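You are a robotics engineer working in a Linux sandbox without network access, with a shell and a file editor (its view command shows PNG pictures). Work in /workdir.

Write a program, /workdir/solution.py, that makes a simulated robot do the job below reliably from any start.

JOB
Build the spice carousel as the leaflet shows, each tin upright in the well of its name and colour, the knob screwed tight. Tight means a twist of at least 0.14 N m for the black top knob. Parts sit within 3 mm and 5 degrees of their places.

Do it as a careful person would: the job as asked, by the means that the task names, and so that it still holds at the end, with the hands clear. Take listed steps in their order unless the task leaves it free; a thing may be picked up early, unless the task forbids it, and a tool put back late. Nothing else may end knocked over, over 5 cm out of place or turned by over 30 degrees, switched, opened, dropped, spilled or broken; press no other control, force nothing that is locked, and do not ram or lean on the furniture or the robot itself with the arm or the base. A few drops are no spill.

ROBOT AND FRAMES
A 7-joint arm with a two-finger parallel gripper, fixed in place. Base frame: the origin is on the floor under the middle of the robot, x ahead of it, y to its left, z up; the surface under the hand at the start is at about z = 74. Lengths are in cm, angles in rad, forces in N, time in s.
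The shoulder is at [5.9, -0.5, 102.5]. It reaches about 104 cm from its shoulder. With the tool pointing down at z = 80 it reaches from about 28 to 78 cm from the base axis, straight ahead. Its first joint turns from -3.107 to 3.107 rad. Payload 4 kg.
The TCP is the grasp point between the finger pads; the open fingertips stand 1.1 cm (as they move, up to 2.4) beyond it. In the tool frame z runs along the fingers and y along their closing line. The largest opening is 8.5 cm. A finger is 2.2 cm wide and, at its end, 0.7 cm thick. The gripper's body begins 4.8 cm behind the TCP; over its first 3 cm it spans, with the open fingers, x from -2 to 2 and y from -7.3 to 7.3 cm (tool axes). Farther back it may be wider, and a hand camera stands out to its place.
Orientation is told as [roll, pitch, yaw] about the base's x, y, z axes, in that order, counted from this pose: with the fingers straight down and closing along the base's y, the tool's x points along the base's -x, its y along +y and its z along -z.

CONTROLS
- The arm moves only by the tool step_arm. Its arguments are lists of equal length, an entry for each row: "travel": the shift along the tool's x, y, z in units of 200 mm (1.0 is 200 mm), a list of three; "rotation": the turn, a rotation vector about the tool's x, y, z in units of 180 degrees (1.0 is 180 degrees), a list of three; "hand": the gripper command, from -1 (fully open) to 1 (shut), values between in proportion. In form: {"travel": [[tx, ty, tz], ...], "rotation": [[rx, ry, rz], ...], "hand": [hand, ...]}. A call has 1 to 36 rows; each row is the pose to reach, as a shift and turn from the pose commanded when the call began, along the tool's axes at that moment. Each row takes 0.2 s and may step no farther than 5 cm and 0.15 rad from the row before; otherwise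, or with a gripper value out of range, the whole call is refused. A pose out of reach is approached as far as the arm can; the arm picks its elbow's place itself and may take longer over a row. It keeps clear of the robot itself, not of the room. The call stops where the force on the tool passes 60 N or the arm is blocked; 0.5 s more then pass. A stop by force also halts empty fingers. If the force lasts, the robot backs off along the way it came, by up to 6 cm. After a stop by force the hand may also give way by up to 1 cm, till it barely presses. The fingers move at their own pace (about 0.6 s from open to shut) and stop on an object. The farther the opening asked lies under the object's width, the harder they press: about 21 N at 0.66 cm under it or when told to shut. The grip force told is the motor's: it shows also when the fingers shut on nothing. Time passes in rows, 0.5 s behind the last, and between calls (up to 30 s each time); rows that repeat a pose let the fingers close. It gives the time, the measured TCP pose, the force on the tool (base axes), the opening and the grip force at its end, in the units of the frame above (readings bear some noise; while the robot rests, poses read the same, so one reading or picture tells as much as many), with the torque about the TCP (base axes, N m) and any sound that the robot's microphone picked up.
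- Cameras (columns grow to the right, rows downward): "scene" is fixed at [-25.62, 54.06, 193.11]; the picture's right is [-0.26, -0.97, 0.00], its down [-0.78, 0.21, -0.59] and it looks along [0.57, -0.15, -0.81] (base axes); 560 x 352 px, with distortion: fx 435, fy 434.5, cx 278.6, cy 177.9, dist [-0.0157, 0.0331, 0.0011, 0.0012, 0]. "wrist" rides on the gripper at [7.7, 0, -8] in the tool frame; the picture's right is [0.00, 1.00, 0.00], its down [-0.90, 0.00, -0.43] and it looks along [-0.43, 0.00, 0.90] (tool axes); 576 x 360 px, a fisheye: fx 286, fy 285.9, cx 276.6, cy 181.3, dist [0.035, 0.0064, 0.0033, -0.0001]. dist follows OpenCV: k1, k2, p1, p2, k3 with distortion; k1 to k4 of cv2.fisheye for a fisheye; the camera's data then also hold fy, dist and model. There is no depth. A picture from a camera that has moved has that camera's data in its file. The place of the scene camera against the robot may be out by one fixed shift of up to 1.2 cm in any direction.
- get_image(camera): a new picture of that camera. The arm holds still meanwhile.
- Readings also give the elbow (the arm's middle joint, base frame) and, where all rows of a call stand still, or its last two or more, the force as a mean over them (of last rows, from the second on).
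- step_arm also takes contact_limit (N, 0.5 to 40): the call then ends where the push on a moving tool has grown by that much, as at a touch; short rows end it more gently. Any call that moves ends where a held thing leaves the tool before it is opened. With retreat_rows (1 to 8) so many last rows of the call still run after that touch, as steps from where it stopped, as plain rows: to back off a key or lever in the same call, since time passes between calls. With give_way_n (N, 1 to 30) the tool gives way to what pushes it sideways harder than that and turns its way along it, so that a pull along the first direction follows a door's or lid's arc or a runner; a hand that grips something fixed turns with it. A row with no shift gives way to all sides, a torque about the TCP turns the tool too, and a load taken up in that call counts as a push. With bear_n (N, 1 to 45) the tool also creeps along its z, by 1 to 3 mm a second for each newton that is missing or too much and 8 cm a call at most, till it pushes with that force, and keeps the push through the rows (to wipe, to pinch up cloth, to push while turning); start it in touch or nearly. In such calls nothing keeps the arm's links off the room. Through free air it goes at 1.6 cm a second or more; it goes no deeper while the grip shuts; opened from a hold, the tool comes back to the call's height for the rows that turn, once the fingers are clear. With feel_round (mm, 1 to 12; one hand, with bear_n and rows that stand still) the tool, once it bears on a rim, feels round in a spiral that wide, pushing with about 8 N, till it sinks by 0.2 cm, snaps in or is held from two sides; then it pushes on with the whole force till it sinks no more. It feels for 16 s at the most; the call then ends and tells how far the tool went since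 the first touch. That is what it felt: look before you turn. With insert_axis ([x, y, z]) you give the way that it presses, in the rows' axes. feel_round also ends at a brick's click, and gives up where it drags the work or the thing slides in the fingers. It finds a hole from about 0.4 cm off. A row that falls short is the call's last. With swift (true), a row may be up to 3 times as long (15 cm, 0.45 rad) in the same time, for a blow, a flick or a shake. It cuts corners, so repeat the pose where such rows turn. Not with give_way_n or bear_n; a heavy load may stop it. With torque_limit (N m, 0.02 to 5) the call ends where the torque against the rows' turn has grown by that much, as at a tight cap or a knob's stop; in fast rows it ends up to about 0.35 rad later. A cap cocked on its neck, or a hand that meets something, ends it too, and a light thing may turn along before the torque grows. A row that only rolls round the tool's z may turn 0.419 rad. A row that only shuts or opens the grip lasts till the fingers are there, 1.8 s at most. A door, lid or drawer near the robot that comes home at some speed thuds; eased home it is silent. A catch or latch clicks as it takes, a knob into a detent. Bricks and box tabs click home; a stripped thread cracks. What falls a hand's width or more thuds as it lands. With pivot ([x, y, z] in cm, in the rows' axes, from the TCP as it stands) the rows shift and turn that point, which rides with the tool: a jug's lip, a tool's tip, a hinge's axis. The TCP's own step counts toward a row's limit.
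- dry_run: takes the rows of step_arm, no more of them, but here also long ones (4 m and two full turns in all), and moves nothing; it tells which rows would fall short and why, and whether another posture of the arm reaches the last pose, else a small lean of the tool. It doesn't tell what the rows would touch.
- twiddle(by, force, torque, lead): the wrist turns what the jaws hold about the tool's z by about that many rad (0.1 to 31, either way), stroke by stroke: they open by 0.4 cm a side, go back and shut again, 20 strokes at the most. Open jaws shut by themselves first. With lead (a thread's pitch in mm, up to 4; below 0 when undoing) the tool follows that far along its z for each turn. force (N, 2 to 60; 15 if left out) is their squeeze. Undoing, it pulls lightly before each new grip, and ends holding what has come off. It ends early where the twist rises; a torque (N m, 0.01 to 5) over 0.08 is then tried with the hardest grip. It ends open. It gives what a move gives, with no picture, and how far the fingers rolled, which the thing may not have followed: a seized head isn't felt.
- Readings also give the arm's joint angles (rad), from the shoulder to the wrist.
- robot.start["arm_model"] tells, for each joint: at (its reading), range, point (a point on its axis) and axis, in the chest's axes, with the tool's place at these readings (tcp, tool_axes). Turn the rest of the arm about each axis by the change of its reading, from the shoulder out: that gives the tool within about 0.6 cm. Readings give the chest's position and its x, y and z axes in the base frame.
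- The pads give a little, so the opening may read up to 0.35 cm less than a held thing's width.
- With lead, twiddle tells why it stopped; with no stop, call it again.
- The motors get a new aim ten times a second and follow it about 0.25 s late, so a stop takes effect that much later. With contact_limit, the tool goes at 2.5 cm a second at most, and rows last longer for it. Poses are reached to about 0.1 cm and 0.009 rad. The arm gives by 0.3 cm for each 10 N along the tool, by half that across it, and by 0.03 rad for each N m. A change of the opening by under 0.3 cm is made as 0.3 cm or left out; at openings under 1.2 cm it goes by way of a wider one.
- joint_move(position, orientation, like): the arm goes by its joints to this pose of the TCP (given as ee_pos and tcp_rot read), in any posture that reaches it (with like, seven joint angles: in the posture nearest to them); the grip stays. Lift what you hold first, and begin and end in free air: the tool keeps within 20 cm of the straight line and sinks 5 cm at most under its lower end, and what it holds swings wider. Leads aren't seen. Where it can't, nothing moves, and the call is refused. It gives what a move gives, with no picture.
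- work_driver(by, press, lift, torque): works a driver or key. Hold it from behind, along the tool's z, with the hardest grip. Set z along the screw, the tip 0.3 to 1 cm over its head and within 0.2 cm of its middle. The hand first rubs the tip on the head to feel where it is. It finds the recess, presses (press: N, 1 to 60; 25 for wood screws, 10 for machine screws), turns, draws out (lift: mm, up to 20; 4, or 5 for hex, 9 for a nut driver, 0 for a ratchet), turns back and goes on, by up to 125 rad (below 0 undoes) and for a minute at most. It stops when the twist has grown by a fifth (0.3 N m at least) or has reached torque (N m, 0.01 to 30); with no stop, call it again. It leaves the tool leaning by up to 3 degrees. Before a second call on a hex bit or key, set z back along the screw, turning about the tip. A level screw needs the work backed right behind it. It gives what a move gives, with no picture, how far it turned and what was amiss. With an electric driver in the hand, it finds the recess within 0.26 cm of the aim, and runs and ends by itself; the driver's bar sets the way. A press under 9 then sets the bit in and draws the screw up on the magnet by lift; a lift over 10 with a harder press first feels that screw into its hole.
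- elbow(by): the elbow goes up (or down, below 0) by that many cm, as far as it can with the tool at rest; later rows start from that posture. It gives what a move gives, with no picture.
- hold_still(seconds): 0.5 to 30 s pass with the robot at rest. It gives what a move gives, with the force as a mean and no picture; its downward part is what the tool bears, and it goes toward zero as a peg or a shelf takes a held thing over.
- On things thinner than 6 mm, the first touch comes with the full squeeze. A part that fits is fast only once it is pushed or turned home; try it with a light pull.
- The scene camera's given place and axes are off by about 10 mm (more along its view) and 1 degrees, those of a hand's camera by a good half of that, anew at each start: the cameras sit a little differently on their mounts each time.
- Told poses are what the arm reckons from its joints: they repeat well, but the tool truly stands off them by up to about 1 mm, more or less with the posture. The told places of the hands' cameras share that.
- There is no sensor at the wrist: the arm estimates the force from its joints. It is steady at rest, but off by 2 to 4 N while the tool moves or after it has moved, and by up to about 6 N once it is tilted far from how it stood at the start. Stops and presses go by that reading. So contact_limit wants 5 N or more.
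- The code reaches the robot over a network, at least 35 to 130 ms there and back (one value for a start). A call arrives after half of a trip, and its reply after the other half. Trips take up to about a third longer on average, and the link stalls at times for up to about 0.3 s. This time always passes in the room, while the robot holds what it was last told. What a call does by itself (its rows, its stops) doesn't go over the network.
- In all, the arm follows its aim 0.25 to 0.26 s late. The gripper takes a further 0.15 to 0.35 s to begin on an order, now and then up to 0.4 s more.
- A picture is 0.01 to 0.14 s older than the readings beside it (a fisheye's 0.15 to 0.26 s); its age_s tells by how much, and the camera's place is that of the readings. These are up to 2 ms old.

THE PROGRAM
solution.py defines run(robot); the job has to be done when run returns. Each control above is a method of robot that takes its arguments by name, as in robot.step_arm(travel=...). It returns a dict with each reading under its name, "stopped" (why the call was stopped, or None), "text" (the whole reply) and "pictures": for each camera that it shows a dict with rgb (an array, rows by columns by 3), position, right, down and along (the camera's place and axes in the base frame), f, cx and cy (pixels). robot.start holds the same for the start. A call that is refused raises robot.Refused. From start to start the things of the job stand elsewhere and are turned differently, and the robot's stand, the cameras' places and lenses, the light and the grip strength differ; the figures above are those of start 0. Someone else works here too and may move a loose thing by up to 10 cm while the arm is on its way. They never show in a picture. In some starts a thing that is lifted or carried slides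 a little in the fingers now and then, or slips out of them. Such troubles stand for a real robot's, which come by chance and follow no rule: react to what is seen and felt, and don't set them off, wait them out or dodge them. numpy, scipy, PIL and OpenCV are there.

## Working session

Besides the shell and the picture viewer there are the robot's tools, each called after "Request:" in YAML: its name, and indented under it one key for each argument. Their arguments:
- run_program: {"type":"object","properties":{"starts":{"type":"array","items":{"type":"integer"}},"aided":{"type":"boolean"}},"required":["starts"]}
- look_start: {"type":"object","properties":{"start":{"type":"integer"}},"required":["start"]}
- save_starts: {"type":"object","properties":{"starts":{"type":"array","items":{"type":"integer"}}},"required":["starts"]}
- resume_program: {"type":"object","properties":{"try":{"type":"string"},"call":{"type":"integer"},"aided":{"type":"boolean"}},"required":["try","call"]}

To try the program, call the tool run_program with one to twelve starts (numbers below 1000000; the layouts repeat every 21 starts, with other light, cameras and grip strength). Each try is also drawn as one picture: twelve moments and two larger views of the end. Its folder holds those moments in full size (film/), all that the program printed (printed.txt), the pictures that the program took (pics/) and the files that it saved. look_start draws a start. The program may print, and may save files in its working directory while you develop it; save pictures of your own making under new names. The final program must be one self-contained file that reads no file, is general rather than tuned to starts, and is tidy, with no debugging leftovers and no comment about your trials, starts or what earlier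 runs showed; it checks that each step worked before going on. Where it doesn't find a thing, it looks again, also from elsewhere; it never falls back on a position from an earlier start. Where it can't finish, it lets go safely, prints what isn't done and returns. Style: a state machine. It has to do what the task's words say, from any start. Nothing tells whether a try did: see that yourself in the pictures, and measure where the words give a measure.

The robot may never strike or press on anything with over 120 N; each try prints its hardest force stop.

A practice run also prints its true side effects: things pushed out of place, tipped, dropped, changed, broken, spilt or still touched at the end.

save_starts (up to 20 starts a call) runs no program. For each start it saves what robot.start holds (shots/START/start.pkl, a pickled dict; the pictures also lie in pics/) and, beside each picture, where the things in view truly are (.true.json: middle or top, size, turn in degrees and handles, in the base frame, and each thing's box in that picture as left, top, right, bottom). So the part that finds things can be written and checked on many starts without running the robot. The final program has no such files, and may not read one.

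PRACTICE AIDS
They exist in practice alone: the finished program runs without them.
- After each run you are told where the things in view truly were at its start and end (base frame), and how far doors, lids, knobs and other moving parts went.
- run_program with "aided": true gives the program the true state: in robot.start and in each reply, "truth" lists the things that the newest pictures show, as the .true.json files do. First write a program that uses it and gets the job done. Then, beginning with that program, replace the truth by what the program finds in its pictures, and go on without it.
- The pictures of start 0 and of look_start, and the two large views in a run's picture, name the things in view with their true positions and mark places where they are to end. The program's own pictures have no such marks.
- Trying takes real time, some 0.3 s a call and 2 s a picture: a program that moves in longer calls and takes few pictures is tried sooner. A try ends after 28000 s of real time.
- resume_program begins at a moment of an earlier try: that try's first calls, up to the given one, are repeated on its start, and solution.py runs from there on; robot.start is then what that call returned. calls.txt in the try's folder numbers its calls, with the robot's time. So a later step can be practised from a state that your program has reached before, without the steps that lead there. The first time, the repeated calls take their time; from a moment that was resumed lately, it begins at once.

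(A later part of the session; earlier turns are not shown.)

```bash
cd /workdir && cat src/e_bench.py src/f_plan.py
```

```text
# ---------------------------------------------------------------- what stands where


def cylinder(base, radius, height):
    """Points all over the top and the side of an upright cylinder."""
    rings = ([(radius, z) for z in np.arange(height, 0, -1.5)]
             + [(r, height) for r in np.arange(radius - 1.2, 0, -1.2)])
    return np.vstack([base + z * UP + r * heading(np.linspace(0, 2 * np.pi, int(8 + 8 * r)))
                      for r, z in rings])


@dataclass
class Part:
    name: str
    place: np.ndarray = None    # the middle of its base; None while that is not known
    spin: float = 0.0           # of a turntable: the direction of its first well
    fitted: bool = False

    @property
    def kind(self):
        return KINDS[self.name]

    @property
    def shape(self):
        return SHAPES[self.kind]

    @property
    def width(self):
        return PLATE_RADIUS if self.kind == "turntable" else self.shape.radius

    def solid(self):
        points = cylinder(self.place, self.shape.radius, self.shape.height)
        if self.kind == "turntable":
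            points = np.vstack([points, cylinder(self.place, PLATE_RADIUS, PLATE_HEIGHT)])
        return points


class Bench:
    """All that is known of the parts and of what is in the hand's way."""

    def __init__(self):
        self.parts = {name: Part(name) for name in KINDS}
        self.foot = None
        self.along = None       # the bench's long direction, from the pale turntable to the dark
        self.leaflet = np.zeros((0, 3))
        self.spread = None      # the area over which the parts lay at first

    def known(self, without=None):
        return [p for p in self.parts.values() if p.place is not None and p is not without]

    def set_leaflet(self, middle, along):
        self.along = along
        across, rise = (g.ravel() for g in np.meshgrid(np.linspace(-0.5, 0.5, 30),
                                                       np.linspace(0, 1, 20)))
        face = np.stack([across * (LEAFLET_WIDTH + 1), rise * LEAFLET_SETBACK - 0.5,
                         rise * LEAFLET_HEIGHT], -1)
        sides = [face[np.abs(across) == 0.5] * [1, 1, share] for share in np.linspace(0, 0.9, 10)]
        self.leaflet = np.vstack([face, *sides]) @ about_z(along).T + at_height(middle, TABLE)

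    def solid(self, without=None):
        """Points on everything that the hand has to keep clear of."""
        return np.vstack([self.leaflet, cylinder(self.foot, FOOT_RADIUS + 0.1, FOOT_TOP - TABLE),
                          cylinder(self.foot, POST_RADIUS, POST_TOP - TABLE),
                          *(part.solid() for part in self.known(without))])

    def free_radius(self, xy, without=None):
        """How far it is from a place on the bench to the nearest thing."""
        gaps = [apart(xy, part.place) - part.width for part in self.known(without)]
        low = self.leaflet[self.leaflet[:, 2] < TABLE + 8]
        return min(apart(xy, self.foot) - FOOT_RADIUS, *gaps,
                   np.hypot(*(low[:, :2] - xy[:2]).T).min(initial=99))

    def well(self, tin):
        """The turntable that takes this tin, and the well's number on it."""
        name = next(name for name, spices in WELLS.items() if tin.name in spices)
        return self.parts[name], WELLS[name].index(tin.name)

    def goal(self, part):
        """Where the part's base is to end."""
        if part.kind != "tin":
            return at_height(self.foot, SEATS[part.name])
        table, number = self.well(part)
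        return well_centres(*table.place[:2], table.spin, table.place[2] + WELL_FLOOR)[number]

    def locate(self, pictures, parts, near, within):
        """Gives each of these small parts the free, round top of the best colour, if any fits."""
        for part in parts:
            part.place = None
        for kind in ("tin", "ring", "sleeve", "knob", "collar"):
            wanted, shape = [part for part in parts if part.kind == kind], SHAPES[kind]
            if not wanted:
                continue
            tops = [top for top in round_tops(pictures, kind, near, within)
                    if self.free_radius(top[0]) > shape.radius - 0.5][:30]
            costs = np.zeros((len(wanted), len(tops) + len(wanted)))
            for column, (xy, roundness) in enumerate(tops):
                seen = face_tint(pictures, at_height(xy, TABLE + shape.height), shape.face)
                gaps = [tint_gap(seen, part.name, 0.3 if kind == "sleeve" else 0.6)
                        for part in wanted]
                costs[:, column] = np.maximum(gaps, 0.1) - roundness + 0.3
            for row, column in zip(*linear_sum_assignment(costs)):
                if column < len(tops):
                    wanted[row].place = at_height(tops[column][0], TABLE)


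# ---------------------------------------------------------------- planning moves

HOVER = 8.0             # the hand comes down on a part from this height, and lifts it as far
PLAY, SLACK = 1.4, 0.8  # by which the jaws open wider than the part to take it, and to let it go
BODY_RADIUS, BODY_START, WRIST_RADIUS = 3.8, 10.2, 5.0
BOX_MARGINS = np.array([0.0, 0.0, 0.2, 0.2, 0.2, 0.2, 0.2, 0.3, 0.4, 0.4, 0.6])
AMPLE, SCANT = 0.35, 0.1        # room beyond those margins

# Leans of the hand, the best first. It leans to reach far, and so that the post passes by the palm.
REACHING = np.radians([0, 10, 20, 30, 40, 50, 60])
THREADING = np.radians([0, 30, 35, 50, 55, -35, -40])


@dataclass
class Hold:
    """How a part sits in the hand: the hand's lean against it, and its base in tool axes."""
    lean: float
    base: np.ndarray

    @classmethod
    def planned(cls, shape, lean):
        """The part's axis passes through the pads, on their middle line where that can be."""
        s, c = abs(np.sin(lean)), np.cos(lean)
        rise = shape.contact - shape.tips
        behind = max((rise - PAD_HALF_WIDTH * s) / c, 0.35 if s < 0.7 else 0.7)
        aside = ((rise - behind * c) / s - PAD_HALF_WIDTH) * np.sign(lean) if lean else 0.0
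        contact = np.array([aside, 0.0, fingertip(2 * shape.radius) - behind])
        return cls(lean, contact - shape.contact * hand_axes(0, lean).T @ UP)

    def hand_pose(self, place, yaw):
        axes = hand_axes(yaw, self.lean)
        return place - axes @ self.base, axes

    def part_pose(self, position, axes):
        return position + axes @ self.base, axes @ hand_axes(0, self.lean).T


@dataclass
class Way:
    """A yaw of the hand at a place, with the room that it leaves."""
    yaw: float
    room: float
    merit: float


@dataclass
class Errand:
    """A plan to take a part, and to fit it or, if it has a stopover, to set it down there."""
    part: Part
    hold: Hold
    yaw: float
    room: float
    stopover: np.ndarray = None


def off_segment(points, start, end):
    span = end - start
    share = np.clip((points - start) @ span / (span @ span), 0, 1)
    return np.linalg.norm(points - start - share[:, None] * span, axis=1)


class Pilot:
    """Chooses poses and paths that keep the arm clear of the things on the bench."""

    def __init__(self, arm, bench):
        self.arm, self.bench = arm, bench

    def room(self, q, opening, points, pose=None):
        """The least distance from hand and forearm to the points and to the bench top."""
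        position, axes, elbow = self.arm.pose_at(q)
        position, axes = pose or (position, axes)
        body, wrist = (position - back * axes[:, 2] for back in (BODY_START, self.arm.hand_length))
        boxes = hand_boxes(opening)
        lowest = position[2] + np.minimum(boxes[:, 0] * axes[2], boxes[:, 1] * axes[2]).sum(1)
        rooms = [*(lowest - TABLE - BOX_MARGINS)[2:], body[2] - TABLE - BODY_RADIUS,
                 wrist[2] - TABLE - WRIST_RADIUS,
                 off_segment(points, wrist + 6 * axes[:, 2], wrist).min() - WRIST_RADIUS - 0.5,
                 off_segment(points, wrist, elbow).min() - WRIST_RADIUS - 1.5]
        local = (points - position) @ axes
        local[:, 1] = np.abs(local[:, 1])
        local = local[(np.abs(local - [2, 0, -11]) < [11, 11, 17]).all(1)]
        off_body = np.hypot(np.maximum(np.hypot(local[:, 0], local[:, 1]) - BODY_RADIUS, 0),
                            np.maximum(local[:, 2] + BODY_START, 0)) - 0.3
        outside = np.maximum(np.maximum(boxes[:, 0] - local[:, None], local[:, None] - boxes[:, 1]), 0)
        off_boxes = np.linalg.norm(outside, axis=2) - BOX_MARGINS
        return min(*rooms, off_body.min(initial=3), off_boxes.min(initial=3))

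    def best_way(self, part, hold, place, rise, play=PLAY, yaws=None):
        """The best yaw at which to take or leave the part at a place, coming from rise above."""
        points, best = self.bench.solid(without=part), Way(0.0, -9.0, -9.0)
        if yaws is None:
            yaws = self.arm.azimuth(place) + np.radians(np.arange(-180, 180, 7.5))
        for yaw in yaws:
            position, axes = hold.hand_pose(place, yaw)
            q, above = (self.arm.posture(position + z * UP, axes) for z in (0, rise))
            if q is None or above is None or np.abs(q - above).max() > 0.9:
                continue
            room = self.room(q, 2 * part.shape.radius + play, points, (position, axes))
            merit = min(room, 0.8) + 0.2 * min(room, 2.0) - 0.08 * (abs(q[6]) + abs(q[4]))
            if merit > best.merit:
                best = Way(yaw, room, merit)
        return best

    def way_to_fit(self, part, hold):
        goal = self.bench.goal(part)
        rise = 6.7 if part.kind == "tin" else POST_TOP + 2.5 - goal[2]
        if part.kind == "knob":
            goal, rise = goal + 1.0 * UP, 3.0
        return self.best_way(part, hold, goal, rise, SLACK)

    def leans(self, part):
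        return {"tin": REACHING[:4], "knob": REACHING[:1]}.get(part.kind, THREADING)

    def direct_errand(self, part, least):
        """A plan to take the part and fit it with one grip, or None."""
        for lean in self.leans(part):
            hold = Hold.planned(part.shape, lean)
            take = self.best_way(part, hold, part.place, HOVER)
            if take.room > least and self.way_to_fit(part, hold).room > least:
                return Errand(part, hold, take.yaw, take.room)
        return None

    def free_places(self, part):
        """Open places on the bench within easy reach, the best first."""
        bench = self.bench
        cells = Plan(bench.foot, 60, 2.0).xy.reshape(-1, 2)
        reach = np.hypot(*(cells - self.arm.shoulder[:2]).T)
        cells = cells[(bench.spread.find_simplex(cells) >= 0) & (np.abs(reach - 52) < 16)]
        rated = [(bench.free_radius(xy, part) - part.width, xy) for xy in cells
                 if apart(xy, part.place) > 3]
        rated.sort(key=lambda r: 0.05 * apart(r[1], part.place) - min(r[0], 6))
        places = []
        for gap, xy in rated:
            if gap > 1.5 and all(apart(xy, other) > 5 for other in places):
                places.append(at_height(xy, TABLE))
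        return places[:12]

    def ferry_errand(self, part, least):
        """A plan to move the part to a place from which it can be fitted, or None."""
        holds = (Hold.planned(part.shape, lean) for lean in self.leans(part))
        final = next((h for h in holds if self.way_to_fit(part, h).room > least), None)
        places = final and [place for place in self.free_places(part)
                            if self.best_way(part, final, place, HOVER).room > AMPLE]
        for lean in REACHING if places else ():
            hold = Hold.planned(part.shape, lean)
            take = self.best_way(part, hold, part.place, HOVER)
            for place in places if take.room > least else ():
                if self.best_way(part, hold, place, HOVER).room > least:
                    return Errand(part, hold, take.yaw, take.room, place)
        return None

    def errand(self, parts):
        """The simplest roomy plan for any of these parts, or None."""
        for least in (AMPLE, SCANT):
            for plan in (self.direct_errand, self.ferry_errand):
                for part in parts:
                    errand = plan(part, least)
                    if errand:
                        return errand
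        return None

    def viewpoint(self, target, height, turn=0.0):
        """A pose from which the camera sees a place from as nearly straight above as can be."""
        azimuth = self.arm.azimuth(target)
        for back in sorted(np.arange(-30, 61, 3), key=abs):
            slant = np.arctan2(back, height) * np.cos(turn)
            axes = hand_axes(azimuth + turn, CAMERA_TILT + slant - (0.3 if turn else 0.1))
            eye = at_height(target, TABLE + height) - back * heading(azimuth)
            position = eye - axes @ CAMERA_PLACE
            q = self.arm.posture(position, axes)
            if q is not None and q[5] > 0 and apart(position, self.arm.shoulder) > 28:
                return position, axes
        raise Trouble("no view of a place on the bench")

    def raised(self, position, axes, height):
        """The pose at this height or more, drawn in or out as far as the arm's reach asks."""
        if position[2] >= height:
            return position
        for inward in (0, 2, -2, 4, -4, 6, 8, 11, 14, 18):
            point = at_height(position, height) - inward * heading(self.arm.azimuth(position))
            if self.arm.posture(point, axes) is not None:
                return point
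        return None

    def clear_leg(self, start, end, straight, points, load):
        """Whether a leg leaves room all the way; near its ends, as much as they do."""
        q0, q1 = self.arm.posture(*start), self.arm.posture(*end)
        q0 = self.arm.joints if q0 is None else q0
        length = np.linalg.norm(end[0] - start[0]) + 10 * np.abs(q1 - q0).max()
        shares = np.linspace(0, 1, int(length / 2) + 2)
        rooms = []
        for share in shares:
            q = q0 + (q1 - q0) * share
            pose = ((start[0] + (end[0] - start[0]) * share, start[1]) if straight
                    else self.arm.pose_at(q)[:2])
            rooms.append(min(self.room(q, self.arm.opening, points, pose), pose[0][2] - TABLE - 4))
            if load:
                part, hold = load
                base, axes = hold.part_pose(*pose)
                local = (points - base) @ axes
                beside = np.maximum(np.hypot(local[:, 0], local[:, 1]) - part.width, 0)
                under = np.maximum(np.maximum(-local[:, 2], local[:, 2] - part.shape.height), 0)
                rooms[-1] = min(rooms[-1], np.hypot(beside, under).min(), base[2] - TABLE)
        needed = np.minimum(max(rooms[0], 0.2) + 0.15 * length * shares,
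                            max(rooms[-1], 0.2) + 0.15 * length * (1 - shares))
        return np.all((np.array(rooms) > np.minimum(needed, 2.0) - 0.15)[1:-1])

    def route(self, position, axes, load=None):
        """The lowest way through free air to a pose: where its swing begins and where it ends."""
        points = self.bench.solid(without=load and load[0])
        start, start_axes = self.arm.position, self.arm.axes
        for height in np.arange(min(start[2], position[2]), TABLE + 52, 2.5):
            first, last = self.raised(start, start_axes, height), self.raised(position, axes, height)
            if first is None or last is None:
                continue
            legs = [((first, start_axes), (last, axes), False)]
            legs += [((upper, turned), (lower, turned), True)
                     for lower, upper, turned in ((start, first, start_axes), (position, last, axes))
                     if apart(lower, upper) > 0.1 and self.arm.posture(lower, turned) is not None]
            if all(self.clear_leg(*leg, points, load) for leg in legs):
                return first, last
        raise Trouble("no free path")

    def travel(self, position, axes, load=None):
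        """Goes to a pose through free air; load is the part in the hand, with its hold."""
        arm = self.arm
        first, last = self.route(position, axes, load)
        stopped = first[2] > arm.position[2] + 0.1 and arm.glide(first)
        stopped = stopped or arm.swing(last, axes)
        stopped = stopped or (last[2] > position[2] + 0.1 and arm.glide(position, axes))
        if stopped:
            raise Trouble(f"stopped on the way ({stopped})")
        arm.settle(position, axes)
```

```bash
cd /workdir && cat src/g_job.py; cat dev/spy.py dev/build.py dev/show.py dev/ld.py
```

```text
# ---------------------------------------------------------------- the job

# Where the survey looks: along and across the bench, from the foot.
SURVEY = ((20, 5), (42, 10), (42, -15), (20, -17), (0, -17), (-20, -17), (-42, -15), (-42, 10),
          (-20, 5))
SURVEY_HEIGHT = 40.0


class Job:
    """The state machine. Each state is a method that returns the next state."""

    def __init__(self, robot):
        self.robot = robot
        self.arm = Arm(robot)
        self.bench = Bench()
        self.pilot = Pilot(self.arm, self.bench)
        self.mount = np.zeros(6)
        self.turntables = []
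        self.errand = None

    # ---- looking

    def look(self):
        self.arm.follow([(self.arm.position, self.arm.axes)])
        data = self.robot.get_image(camera="wrist")["pictures"]["wrist"]
        return Picture(data, self.arm.opening, self.mount)

    def look_down(self, target, height=SURVEY_HEIGHT, turn=0.0):
        pose = self.pilot.viewpoint(target, height, turn)
        if self.bench.spread is not None:
            self.pilot.travel(*pose)
        elif self.arm.swing(*pose):
            raise Trouble("stopped on the way to a view")
        return self.look()

    # ---- states that find things

    def find_foot(self):
        arm = self.arm
        arm.glide(at_height(arm.position, max(arm.position[2], TABLE + 36)))
        ahead = arm.azimuth(arm.position)
        for aside in (0, -0.5, 0.5, -1.0, 1.0, -1.6, 1.6):
            target = at_height(arm.shoulder + 46 * heading(ahead + aside), TABLE)
            picture = self.look_down(target, 54)
            foot = find_foot(picture, target, 50)
            if foot is not None:
                self.bench.foot = at_height(foot, TABLE)
                return self.calibrate
        raise Trouble("the foot is not in sight")

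    def calibrate(self):
        bench = self.bench
        pictures = [self.look_down(bench.foot, turn=turn) for turn in (2.1, -2.1, 0.0)]
        poses = [pose for pose, _ in find_well_patterns(pictures[-1], bench.foot, 40)[:2]]
        values, miss, _ = calibrate(pictures, bench.foot[:2], poses)
        self.mount, bench.foot = values[:6], at_height(values[6:], TABLE)
        for pose in values[12:].reshape(-1, 3):
            name, spin = name_turntable(pictures, pose)
            bench.parts[name].place, bench.parts[name].spin = at_height(pose, TABLE), spin
        along = bearing(bench.parts["dark"].place - bench.parts["pale"].place)
        score, middle, along = find_leaflet(pictures, bench.foot, along)
        bench.set_leaflet(middle, along)
        print("calibrated", miss, score, self.mount.round(3), bench.foot.round(2))
        self.views = pictures
        return self.survey

    def survey(self):
        bench = self.bench
        pictures = self.views + [
            self.look_down(bench.foot + about_z(bench.along) @ [u, v, 0]) for u, v in SURVEY]
        small = [p for p in bench.parts.values() if p.kind != "turntable" and not p.fitted]
        bench.locate(pictures, small, bench.foot, 62)
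        bench.spread = Delaunay([part.place[:2] for part in bench.known()])
        self.views = []
        print("missing", [p.name for p in small if p.place is None])
        return self.choose

    # ---- states that move parts

    def choose(self):
        for step in STEPS:
            parts = [self.bench.parts[name] for name in step if not self.bench.parts[name].fitted]
            if parts:
                self.errand = self.pilot.errand(parts)
                if self.errand is None:
                    raise Trouble("no plan")
                return self.reach
        return None

    def sight(self, part):
        """Looks at a part from where the hand is; tells by how much it has moved, or None."""
        picture = self.look()
        if part.kind == "turntable":
            pose, agreeing = fit_outline([picture], turntable_outline,
                                         [*part.place[:2], part.spin], (0.5, 0.2))
            part.spin = pose[2]
        else:
            radius, height = part.shape.rim
            pose, agreeing = fit_outline(
                [picture], lambda xy: [Circle(at_height(xy, TABLE + height), radius, FAR_SIDE)],
                part.place[:2], (0.5, 0.2))
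        moved = apart(pose, part.place)
        print("  sight", part.name, (pose[:2] - part.place[:2]).round(2), agreeing)
        part.place = at_height(pose, TABLE)
        return moved

    def reach(self):
        part, hold, yaw = self.errand.part, self.errand.hold, self.errand.yaw
        self.arm.set_opening(2 * part.shape.radius + PLAY)
        self.pilot.travel(*hold.hand_pose(part.place + HOVER * UP, yaw))
        self.sight(part)
        return self.grasp

    def grasp(self):
        arm, part, hold, yaw = self.arm, self.errand.part, self.errand.hold, self.errand.yaw
        position, axes = hold.hand_pose(part.place, yaw)
        arm.glide(at_height(position, arm.position[2] - 1), axes)
        if arm.glide(position, axes, step=1.0, contact_limit=7):
            raise Trouble("the hand met something on the way down")
        self.sight(part)
        arm.settle(*hold.hand_pose(part.place, yaw))
        arm.set_opening(0)
        self.look()
        if abs(arm.opening - 2 * part.shape.radius + 0.1) > 0.35:
            raise Trouble("the grip missed")
        if arm.glide(arm.position + HOVER * UP, step=1.5):
            raise Trouble("stopped in lifting")
        if self.errand.stopover is not None:
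            return self.set_down
        return self.seat_tin if part.kind == "tin" else self.thread

    def let_go(self, rise):
        arm = self.arm
        arm.set_opening(2 * self.errand.part.shape.radius + SLACK)
        arm.glide(arm.position + rise * UP, step=1.5)

    def set_down(self):
        arm, part, hold, place = self.arm, self.errand.part, self.errand.hold, self.errand.stopover
        way = self.pilot.best_way(part, hold, place, HOVER)
        self.pilot.travel(*hold.hand_pose(place + HOVER * UP, way.yaw), load=(part, hold))
        self.look()
        arm.glide(*hold.hand_pose(place - 0.15 * UP, way.yaw), step=1.0, contact_limit=6)
        part.place, part.spin = place, part.spin + way.yaw - self.errand.yaw
        self.let_go(HOVER)
        return self.choose

    def thread(self):
        arm, part, hold = self.arm, self.errand.part, self.errand.hold
        goal, way = self.bench.goal(part), self.pilot.way_to_fit(part, hold)
        self.pilot.travel(*hold.hand_pose(at_height(goal, POST_TOP + 2.0), way.yaw),
                          load=(part, hold))
        if part.name != "first ring":
            self.look()
        if part.name == "first ring":
            pose, agreeing = fit_outline([self.look()], foot_outline, goal[:2])
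            print("  foot", (pose - goal[:2]).round(2), agreeing)
            self.bench.foot, goal = at_height(pose, TABLE), at_height(pose, goal[2])
            arm.settle(*hold.hand_pose(at_height(goal, POST_TOP + 2.0), way.yaw))
        position, axes = hold.hand_pose(goal, way.yaw)
        if part.kind == "knob":
            arm.glide(position, axes, step=0.4, contact_limit=6)
            self.look()
            arm.reading = self.robot.twiddle(by=25, force=20, torque=0.2, lead=1.25)
            self.look()
            arm.glide(arm.position + 5 * UP)
            part.place, part.fitted = goal, True
            self.look()
            return self.choose
        if arm.glide(*hold.hand_pose(at_height(goal, POST_TOP - 1.2), way.yaw), step=0.3,
                     contact_limit=6):
            self.look()
            arm.follow([(arm.position, axes)] * 3, bear_n=10, feel_round=4,
                       insert_axis=(axes.T @ -UP).tolist())
            position = at_height(arm.position, position[2])
            self.look()
        arm.glide(position - 0.2 * UP, axes, step=0.6, contact_limit=12)
        print("  seated", part.name, (arm.position - position).round(2))
        self.look()
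        if arm.position[2] > position[2] + 0.5:
            raise Trouble("it did not go down the post")
        self.let_go(max(POST_TOP + 2 - goal[2], 4))
        part.place, part.spin, part.fitted = goal, part.spin + way.yaw - self.errand.yaw, True
        self.look()
        return self.choose

    def seat_tin(self):
        arm, part, hold = self.arm, self.errand.part, self.errand.hold
        goal, way = self.bench.goal(part), self.pilot.way_to_fit(part, hold)
        table, number = self.bench.well(part)
        self.pilot.travel(*hold.hand_pose(goal + 6.7 * UP, way.yaw), load=(part, hold))
        picture = self.look()
        base, axes = hold.part_pose(arm.position, arm.axes)
        picture.hide(cylinder(base, 2.1, 5.6))
        for other in self.bench.known(part):
            if other.fitted and other.kind == "tin" and other.place[2] > table.place[2]:
                picture.hide(cylinder(other.place, 2.2, 5.6))
        pose, agreeing = fit_outline(
            [picture], lambda pose: turntable_outline(pose, table.place[2]),
            [*table.place[:2], table.spin], (0.4, 0.15))
        print("  wells", (pose - [*table.place[:2], table.spin]).round(3), agreeing)
        table.spin = pose[2]
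        goal = well_centres(*pose, goal[2])[number]
        position, axes = hold.hand_pose(goal, way.yaw)
        arm.glide(position + 6.0 * UP, axes)
        arm.glide(position + 2.0 * UP, axes, step=1.0, contact_limit=7)
        arm.settle(position + 2.0 * UP, axes)
        self.look()
        arm.glide(position - 0.15 * UP, axes, step=0.3, contact_limit=6)
        print("  seated", part.name, (arm.position - position).round(2))
        if arm.position[2] > position[2] + 0.5:
            arm.follow([(arm.position, axes)] * 3, bear_n=10, feel_round=4,
                       insert_axis=(axes.T @ -UP).tolist())
            print("  felt", part.name, (arm.position - position).round(2))
        self.let_go(6.7)
        part.place, part.fitted = goal, True
        self.look()
        return self.choose

    def run(self, state=None):
        state = state or self.find_foot
        while state:
            try:
                state = self.step(state)
            except Trouble as trouble:
                print("trouble:", trouble)
                return

    def step(self, state):
        return state()


def run(robot):
    Job(robot).run()


# ======== development hooks ========
import pickle as _pk, time as _tm, base64 as _b64, zlib as _zl, traceback as _tb
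_LOG=open('log.txt','w'); _print=print
def print(*a):
    _print(*a,file=_LOG); _LOG.flush()
    if str(a[0]).startswith(('trouble','Not done','Done','CRASH')): _print(*a)
np.set_printoptions(precision=2,suppress=True,linewidth=170)
class _Spy:
    def __init__(s,r,n=0): s.r=r; s.start=r.start; s.Refused=r.Refused; s.n=n; s.meta=[]; s.job=None; s.state=''; s.truths=[]
    def __getattr__(s,name):
        f=getattr(s.r,name)
        def call(**k):
            t=_tm.time()
            try: o=f(**k)
            except s.r.Refused as e:
                print('   #%d REFUSED'%s.n,name,str(e)[:200]); raise
            s.n+=1
            if 'truth' in o: s.truths.append((s.n,o['truth']))
            if name=='get_image':
                j=s.job; e=j.errand
                s.meta.append(dict(n=s.n,state=s.state,part=e and e.part.name,hold=e and (e.hold.lean,e.hold.base.copy()),place=e and e.part.place,reading={a:b for a,b in j.arm.reading.items() if a not in('pictures','truth','arm_model')},mount=j.mount,foot=j.bench.foot,parts={p.name:(p.place,p.spin,p.fitted) for p in j.bench.parts.values()},cam={a:b for a,b in o['pictures'][k['camera']].items() if a!='rgb'}))
                print('   #%d picture'%s.n)
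            else:
                opt={a:b for a,b in k.items() if a not in('travel','rotation','hand','position','orientation','like','insert_axis')}
                if opt or o['stopped'] or name!='step_arm':
                    txt=' | '.join(l for l in o['text'].split('\n') if not l.startswith(('clock','ee_pos','tcp_rot','force:','moment:','finger_','joint angles','elbow','chest','truth','joints allow')))
                    print('   #%d'%s.n,name,opt or '','t%.0f'%o['clock'],np.array(o['ee_pos']),'F',np.round(o['force'],1),'gap',o['finger_gap'],txt.replace('the force on the tool changed by as much as was asked; the commanded pose now lies on the row\'s line, as far along as the tool got','TOUCH')[:420])
            return o
        return call
def _dump(j,state):
    d={k:v for k,v in j.__dict__.items() if k not in('robot','arm','pilot','views')}
    return _pk.dumps((_plain(d),state.__name__,j.arm.command,j.robot.n))
def _plain(v):
    if type(v).__name__ in('Part','Bench','Hold','Errand','Way'): return ('@',type(v).__name__,_plain(v.__dict__))
    if isinstance(v,Delaunay): return ('@','Delaunay',v.points)
    if isinstance(v,dict): return {k:_plain(x) for k,x in v.items() if k!='views'}
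    if isinstance(v,list): return [_plain(x) for x in v]
    if callable(v): return ('@','state',v.__name__)
    return v
def _build(v,j,memo):
    if isinstance(v,tuple) and len(v)==3 and isinstance(v[0],str) and v[0]=='@':
        if v[1]=='Delaunay': return Delaunay(v[2])
        if v[1]=='state': return getattr(j,v[2])
        if v[1]=='Part' and v[2]['name'] in memo: return memo[v[2]['name']]
        o=Bench() if v[1]=='Bench' else object.__new__(globals()[v[1]]); o.__dict__.update(_build(v[2],j,memo))
        if v[1]=='Part': memo[o.name]=o
        return o
    if isinstance(v,dict): return {k:_build(x,j,memo) for k,x in v.items()}
    if isinstance(v,list): return [_build(x,j,memo) for x in v]
    return v
_RESUME=None
_HOOK=None
def run(robot):
    spy=_Spy(robot); t0=_tm.time(); states={}
    if _RESUME:
        d,name,cmd,n,model=_pk.loads(_zl.decompress(_b64.b64decode(_RESUME)))
        spy.start=dict(spy.start); spy.start.update(model); spy.n=n
    j=Job(spy); spy.job=j; first=None
    if _RESUME:
        j.arm.reading=robot.start if 'ee_pos' in robot.start else None
        j.__dict__.update(_build(d,j,{})); j.pilot=Pilot(j.arm,j.bench); j.arm.command=cmd; first=getattr(j,name); j.views=[]
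        j.arm.reading=spy.hold_still(seconds=.5)
    model={k:spy.start[k] for k in('arm_model','chest position')}
    inner=j.step
    def step(state):
        spy.state=state.__name__; e=j.errand
        print('== %s after #%d'%(state.__name__,spy.n),(e.part.name,round(np.degrees(e.hold.lean)),'ferry' if e.stopover is not None else '') if e and state.__name__!='choose' else '','%.0fs'%(_tm.time()-t0))
        states[spy.n]=_pk.loads(_dump(j,state))+(model,)
        if _HOOK:
            r=_HOOK(j,state)
            if r is not False: return r
        return inner(state)
    j.step=step
    try: j.run(first)
    except Exception: print('CRASH',_tb.format_exc()[-1500:])
    print('Done in %.0f s, %d calls, fitted %d'%(_tm.time()-t0,spy.n,sum(p.fitted for p in j.bench.parts.values())))
    _pk.dump(dict(meta=spy.meta,states=states,truths=spy.truths),open('meta.pkl','wb'))
"""build.py final | dev [hook.py] [--resume RUN CALL]"""
import sys,glob,pickle,zlib,base64
src=''.join(open(f).read() for f in sorted(glob.glob('/workdir/src/*.py')))
a=sys.argv[1:]
if a[0]=='dev':
    src+=open('/workdir/dev/spy.py').read()
    if '--resume' in a:
        i=a.index('--resume'); st=pickle.load(open(f'/workdir/runs/{a[i+1]}/meta.pkl','rb'))['states'][int(a[i+2])]
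        print('resume in state',st[1]); src+='\n_RESUME=%r\n'%base64.b64encode(zlib.compress(pickle.dumps(st))).decode(); a=a[:i]
    for h in a[1:]: src+='\n'+open(h).read()
open('/workdir/solution.py','w').write(src); compile(src,'solution.py','exec')
exec(open('/workdir/dev/ld.py').read())
ms=metas(sys.argv[1]); a,b=int(sys.argv[2]),int(sys.argv[3]); k=float(sys.argv[4]) if len(sys.argv)>4 else 1
ims=[cv2.resize(shown(m),None,fx=k,fy=k,interpolation=cv2.INTER_AREA) for m in ms if a<=m['n']<=b]
sheet(ims,min(len(ims),int(3/k)))
import glob,pickle,time,os,sys
import numpy as np
np.set_printoptions(precision=2,suppress=True,linewidth=170)
for f in sorted(glob.glob('/workdir/src/*.py')): exec(compile(open(f).read(),f,'exec'))
def load(d,mount=np.zeros(6)):
    log,truth=pickle.load(open(d+'/log.pkl','rb'))
    return [Picture(p,o['finger_gap'],mount) for t,o,p in log],[t for t,o,p in log],truth
def u8(I): return np.clip(I,0,255).astype(np.uint8)[:,:,::-1].copy()
def sheet(ims,n,name='a'):
    ims=list(ims)
    while len(ims)%n: ims.append(np.zeros_like(ims[0]))
    cv2.imwrite(f'/workdir/v/{name}.png',np.vstack([np.hstack(ims[i:i+n]) for i in range(0,len(ims),n)]))
def metas(run):
    import json
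    M=pickle.load(open(f'/workdir/runs/{run}/meta.pkl','rb')); out=[]
    files=sorted(f for f in glob.glob(f'/workdir/runs/{run}/pics/*_wrist.png') if not f.endswith('/000_wrist.png'))
    files=sorted(files,key=lambda f:int(os.path.basename(f).split('_')[0]))[-len(M['meta']):]
    for m,f in zip(M['meta'],files): m['file']=f; out.append(m)
    return out
def pic(m,mount=None):
    d=dict(m['cam'],rgb=cv2.imread(m['file'])[:,:,::-1]); return Picture(d,m['reading']['finger_gap'],m['mount'] if mount is None else mount)
def tool(m): return np.array(m['reading']['ee_pos']),Rotation.from_euler('xyz',m['reading']['tcp_rot']).as_matrix()@AT_REST
def shown(m):
    I=cv2.imread(m['file']); cv2.putText(I,'%d %s %s'%(m['n'],m['state'],m['part']),(4,16),0,.55,(0,255,255),2); return I
def draw(I,p,c,col=(0,0,255),k=1,o=(0,0)):
    for q in p.pixels(c.centre+c.radius*heading(np.linspace(0,6.283,40))@c.axes.T): cv2.circle(I,tuple(((q-o+.5)*k-.5).round().astype(int)),1 if k>1 else 0,col,-1)
```

View /workdir/start0/pics/000_scene.png

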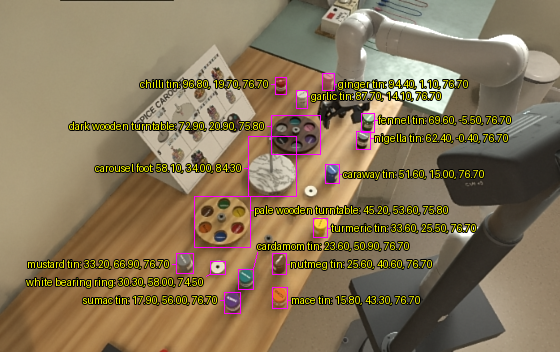

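```bash
cd /workdir && ls runs && cat runs/013_*9*/log.txt | cut -c1-260 | head -150
```

```text
003_start0
004_start12
005_start12
006_start12
007_start1
008_start0
008_start1
008_start3
008_start4
008_start7
008_start9
009_start9
010_start9
011_start5
012_start20
013_start1
013_start9
== find_foot after #0  0s
   #2 joint_move  t10 [ 44.72  14.81 117.88] F [1.1 0.7 1.3] gap 8.52 
   #4 picture
== calibrate after #4  5s
   #5 joint_move  t18 [ 58.26  26.08 105.15] F [ 0.2 -0.7  0.4] gap 8.52 
   #7 picture
   #8 joint_move  t32 [ 51.96  36.01 105.2 ] F [ 1.5 -1.1 -0.4] gap 8.52 
   #10 picture
   #11 joint_move  t40 [ 50.94  28.38 103.92] F [ 0.6  0.6 -0.3] gap 8.52 
   #13 picture
calibrated 0.22171875289122367 0.9256847500801086 [ 0.15 -0.12 -1.29  0.01 -0.   -0.01] [55.36 31.4  74.  ]
== survey after #13  21s
   #14 joint_move  t45 [ 67.37  17.73 103.96] F [0.4 1.  0.9] gap 8.52 
   #16 picture
   #17 joint_move  t49 [ 82.77   4.55 103.63] F [ 1.1  0.1 -0.5] gap 8.52 
   #19 picture
   #20 joint_move  t53 [ 65.54  -9.96 103.88] F [ 0.6  0.2 -0.1] gap 8.52 
   #22 picture
   #23 joint_move  t56 [ 50.08   4.74 103.87] F [ 1.5 -1.2  1.1] gap 8.52 
   #25 picture
   #26 joint_move  t58 [ 38.16  18.49 103.84] F [0.5 0.9 0.1] gap 8.52 
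   #28 picture
   #29 joint_move  t61 [ 27.08  32.49 103.87] F [ 1.3 -0.9  1. ] gap 8.52 
   #31 picture
   #32 joint_move  t64 [ 16.44  50.29 103.9 ] F [-0.2 -0.5  0.5] gap 8.52 
   #34 picture
   #35 joint_move  t68 [ 34.99  66.24 103.82] F [-0.6 -0.8  0.5] gap 8.52 
   #37 picture
   #38 joint_move  t71 [ 43.87  46.62 103.95] F [ 0.   0.5 -0.2] gap 8.52 
   #40 picture
missing []
== choose after #40  61s
== reach after #40 ('first ring', 55, '') 62s
   #42 joint_move  t97 [36.23 61.01 84.3 ] F [-1.1 -1.7  1.3] gap 5.4 
    settle [ 0.03 -0.06  0.07] [ 1.  2. -3.]
    settle [ 0.04  0.07 -0.07] [ 1.  2. -3.]
    settle [-0.11 -0.01 -0.05] [-1. -0.  9.]
   #47 picture
  sight first ring [-0.15  0.18] 35
== grasp after #47 ('first ring', 55, '') 73s
   #49 step_arm {'contact_limit': 7} t105 [36.14 61.04 76.35] F [-0.3  0.1  2.6] gap 5.4 
   #51 picture
  sight first ring [-0.03 -0.01] 24
    settle [-0.05  0.08 -0.  ] [-4.  2.  1.]
    settle [-0.06 -0.01 -0.01] [-2. -0.  9.]
    settle [ 0.02  0.   -0.02] [ 3.  2. -4.]
   #57 picture
== thread after #58 ('first ring', 55, '') 82s
   #60 joint_move  t119 [54.74 31.05 98.94] F [ 0.1  0.4 -0.8] gap 3.96 
    settle [-0.04 -0.07  0.03] [-1.  2. -4.]
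    settle [ 0.09  0.01 -0.02] [ 3. -5.  0.]
    settle [-0.07  0.08  0.02] [-2.  4.  5.]
   #65 picture
  foot [-0.08 -0.27] 0
    settle [-0.06 -0.32 -0.06] [ 2. -1. -5.]
    settle [0.03 0.02 0.08] [-5. -2. -0.]
    settle [-0.01 -0.01 -0.09] [-2.  4.  5.]
   #69 step_arm {'contact_limit': 6} t129 [54.57 30.89 96.72] F [ 0.2  3.6 -0.8] gap 3.96 stopped in row 11: TOUCH
   #71 picture
   #72 step_arm {'bear_n': 10, 'feel_round': 4} t140 [54.58 31.24 88.74] F [0.2 2.1 0.7] gap 3.96 mean force: [0.13, 3.04, 2.71] | the tool went since the first touch: [-0.08, 0.29, -7.24]
   #74 picture
   #75 step_arm {'contact_limit': 12} t146 [54.58 31.17 78.87] F [ 0.7 -0.4  4.3] gap 3.96 
  seated first ring [ 0.   -0.07  0.  ]
   #77 picture
   #81 picture
== choose after #81  114s
== reach after #81 ('pale', 50, '') 114s
   #83 joint_move  t158 [39.69 43.72 96.3 ] F [-0.2 -0.5  1.1] gap 3.96 
    settle [0.04 0.04 0.1 ] [-2.  3. -2.]
    settle [-0.02 -0.04 -0.05] [-0.  3. -2.]
    settle [ 0.01  0.03 -0.06] [5. 1. 5.]
   #89 picture
  sight pale [0.01 0.11] 106
== grasp after #89 ('pale', 50, '') 120s
   #91 step_arm {'contact_limit': 7} t168 [39.75 43.8  78.27] F [-0.7 -0.3  3.4] gap 3.96 
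   #93 picture
  sight pale [-0.05 -0.  ] 132
    settle [-0.06  0.03  0.02] [ 0. -0. -3.]
    settle [-0.06  0.02  0.01] [ 0. -1. -3.]
    settle [ 0.02 -0.01 -0.01] [-0. -2.  9.]
   #99 picture
== thread after #100 ('pale', 50, '') 129s
   #101 REFUSED joint_move it found no way there; nothing moved
   #101 REFUSED joint_move it found no way there; nothing moved
   #101 REFUSED joint_move it found no way there; nothing moved
   #102 joint_move  t181 [ 49.42  46.14 114.13] F [-0.5  0.  -2.5] gap 2.4 
   #103 joint_move  t183 [ 57.31  45.6  118.22] F [ 0.2  0.4 -1.7] gap 2.4 
   #104 joint_move  t185 [ 65.7   38.5  120.49] F [ 0.7  2.3 -2.7] gap 2.4 
   #105 joint_move  t189 [ 48.09  27.75 108.82] F [ 1.2  0.6 -4.8] gap 2.4 
    settle [-0.05 -0.    0.06] [-2.  2. -4.]
   #109 picture
   #110 step_arm {'contact_limit': 6} t196 [54.76 32.23 98.77] F [ 1.9  1.6 -2.9] gap 2.4 stopped in row 10: TOUCH
   #112 picture
   #113 step_arm {'bear_n': 10, 'feel_round': 4} t206 [54.82 32.51 90.75] F [ 1.4  1.  -1.8] gap 2.4 mean force: [1.79, 1.83, -1.18] | the tool went since the first touch: [0.05, 0.18, -7.12]
   #115 picture
   #116 step_arm {'contact_limit': 12} t212 [54.86 32.45 81.83] F [-0.2  1.   2.2] gap 2.4 
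  seated pale [ 0.04 -0.06  0.06]
   #118 picture
   #122 picture
== choose after #122  172s
== reach after #122 ('caraway', 0, '') 172s
   #124 joint_move  t227 [ 73.2  -15.96  87.72] F [-0.3  1.   0.2] gap 5.44 
    settle [ 0.04 -0.01 -0.02] [ 5.  2. -3.]
    settle [-0.07  0.03 -0.  ] [-4.  2.  5.]
    settle [0.05 0.03 0.01] [-4. -7.  5.]
   #129 picture
  sight caraway [-0.06  0.04] 28
== grasp after #129 ('caraway', 0, '') 178s
   #131 step_arm {'contact_limit': 7} t235 [ 73.16 -15.94  79.68] F [-0.1 -1.3  0.8] gap 5.44 
   #133 picture
  sight caraway [ 0.02 -0.01] 16
    settle [ 0.02 -0.   -0.02] [5. 2. 5.]
    settle [ 0.02 -0.   -0.02] [-3.  2.  5.]
    settle [ 0.03 -0.   -0.01] [-4. -7. -4.]
   #139 picture
== seat_tin after #140 ('caraway', 0, '') 186s
   #141 joint_move  t247 [60.22 34.26 90.37] F [ 0.  -1.1 -1.3] gap 3.92 
    settle [-0.02 -0.05 -0.07] [ 2. -2.  3.]
    settle [-0.04  0.09  0.09] [ 2. -2.  3.]
    settle [ 0.06 -0.03  0.01] [-5.  3. -2.]
   #146 picture
  wells [0.01 0.28 0.01] 142
   #148 step_arm {'contact_limit': 7} t254 [60.24 34.49 85.55] F [ 0.8 -1.1 -0.2] gap 3.92 
    settle [-0.06  0.04  0.05] [3. 5. 6.]
    settle [-0.02 -0.06 -0.07] [-4. -5. -3.]
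    settle [0.02 0.1  0.09] [ 5.  5. -3.]
   #153 picture
   #154 step_arm {'contact_limit': 6} t260 [60.2  34.53 84.  ] F [ 0.3 -1.7  2. ] gap 3.92 stopped in row 9: TOUCH
  seated caraway [0.02 0.   0.4 ]
   #158 picture
== choose after #158  202s
== reach after #158 ('mace', 0, '') 202s
   #161 joint_move  t270 [24.47 53.46 95.21] F [ 1.3 -0.3 -1.6] gap 5.4 
    settle [-0.05  0.06 -0.01] [-5.  1. -4.]
    settle [ 0.08 -0.05  0.03] [2. 2. 5.]
   #166 picture
  sight mace [-0.05  0.09] 28
== grasp after #166 ('mace', 0, '') 208s
   #168 step_arm {'contact_limit': 7} t278 [24.5  53.49 79.68] F [-1.  -0.7  0.1] gap 5.4 
   #170 picture
  sight mace [0.05 0.03] 16
    settle [-0.01  0.03 -0.02] [-7. -0. -0.]
    settle [ 0.07  0.03 -0.  ] [ 2. -2. -0.]
    settle [-0.08 -0.09 -0.01] [ 2.  7. -0.]
   #176 picture
== seat_tin after #177 ('mace', 0, '') 216s
   #179 joint_move  t294 [ 60.45  28.46 102.68] F [ 0.9  0.8 -1.6] gap 4.0 
    settle [ 0.07  0.03 -0.05] [ 2. -2.  1.]
    settle [-0.05 -0.01  0.05] [-4.  5.  1.]
    settle [ 0.05  0.02 -0.06] [ 2. -2. -0.]
```

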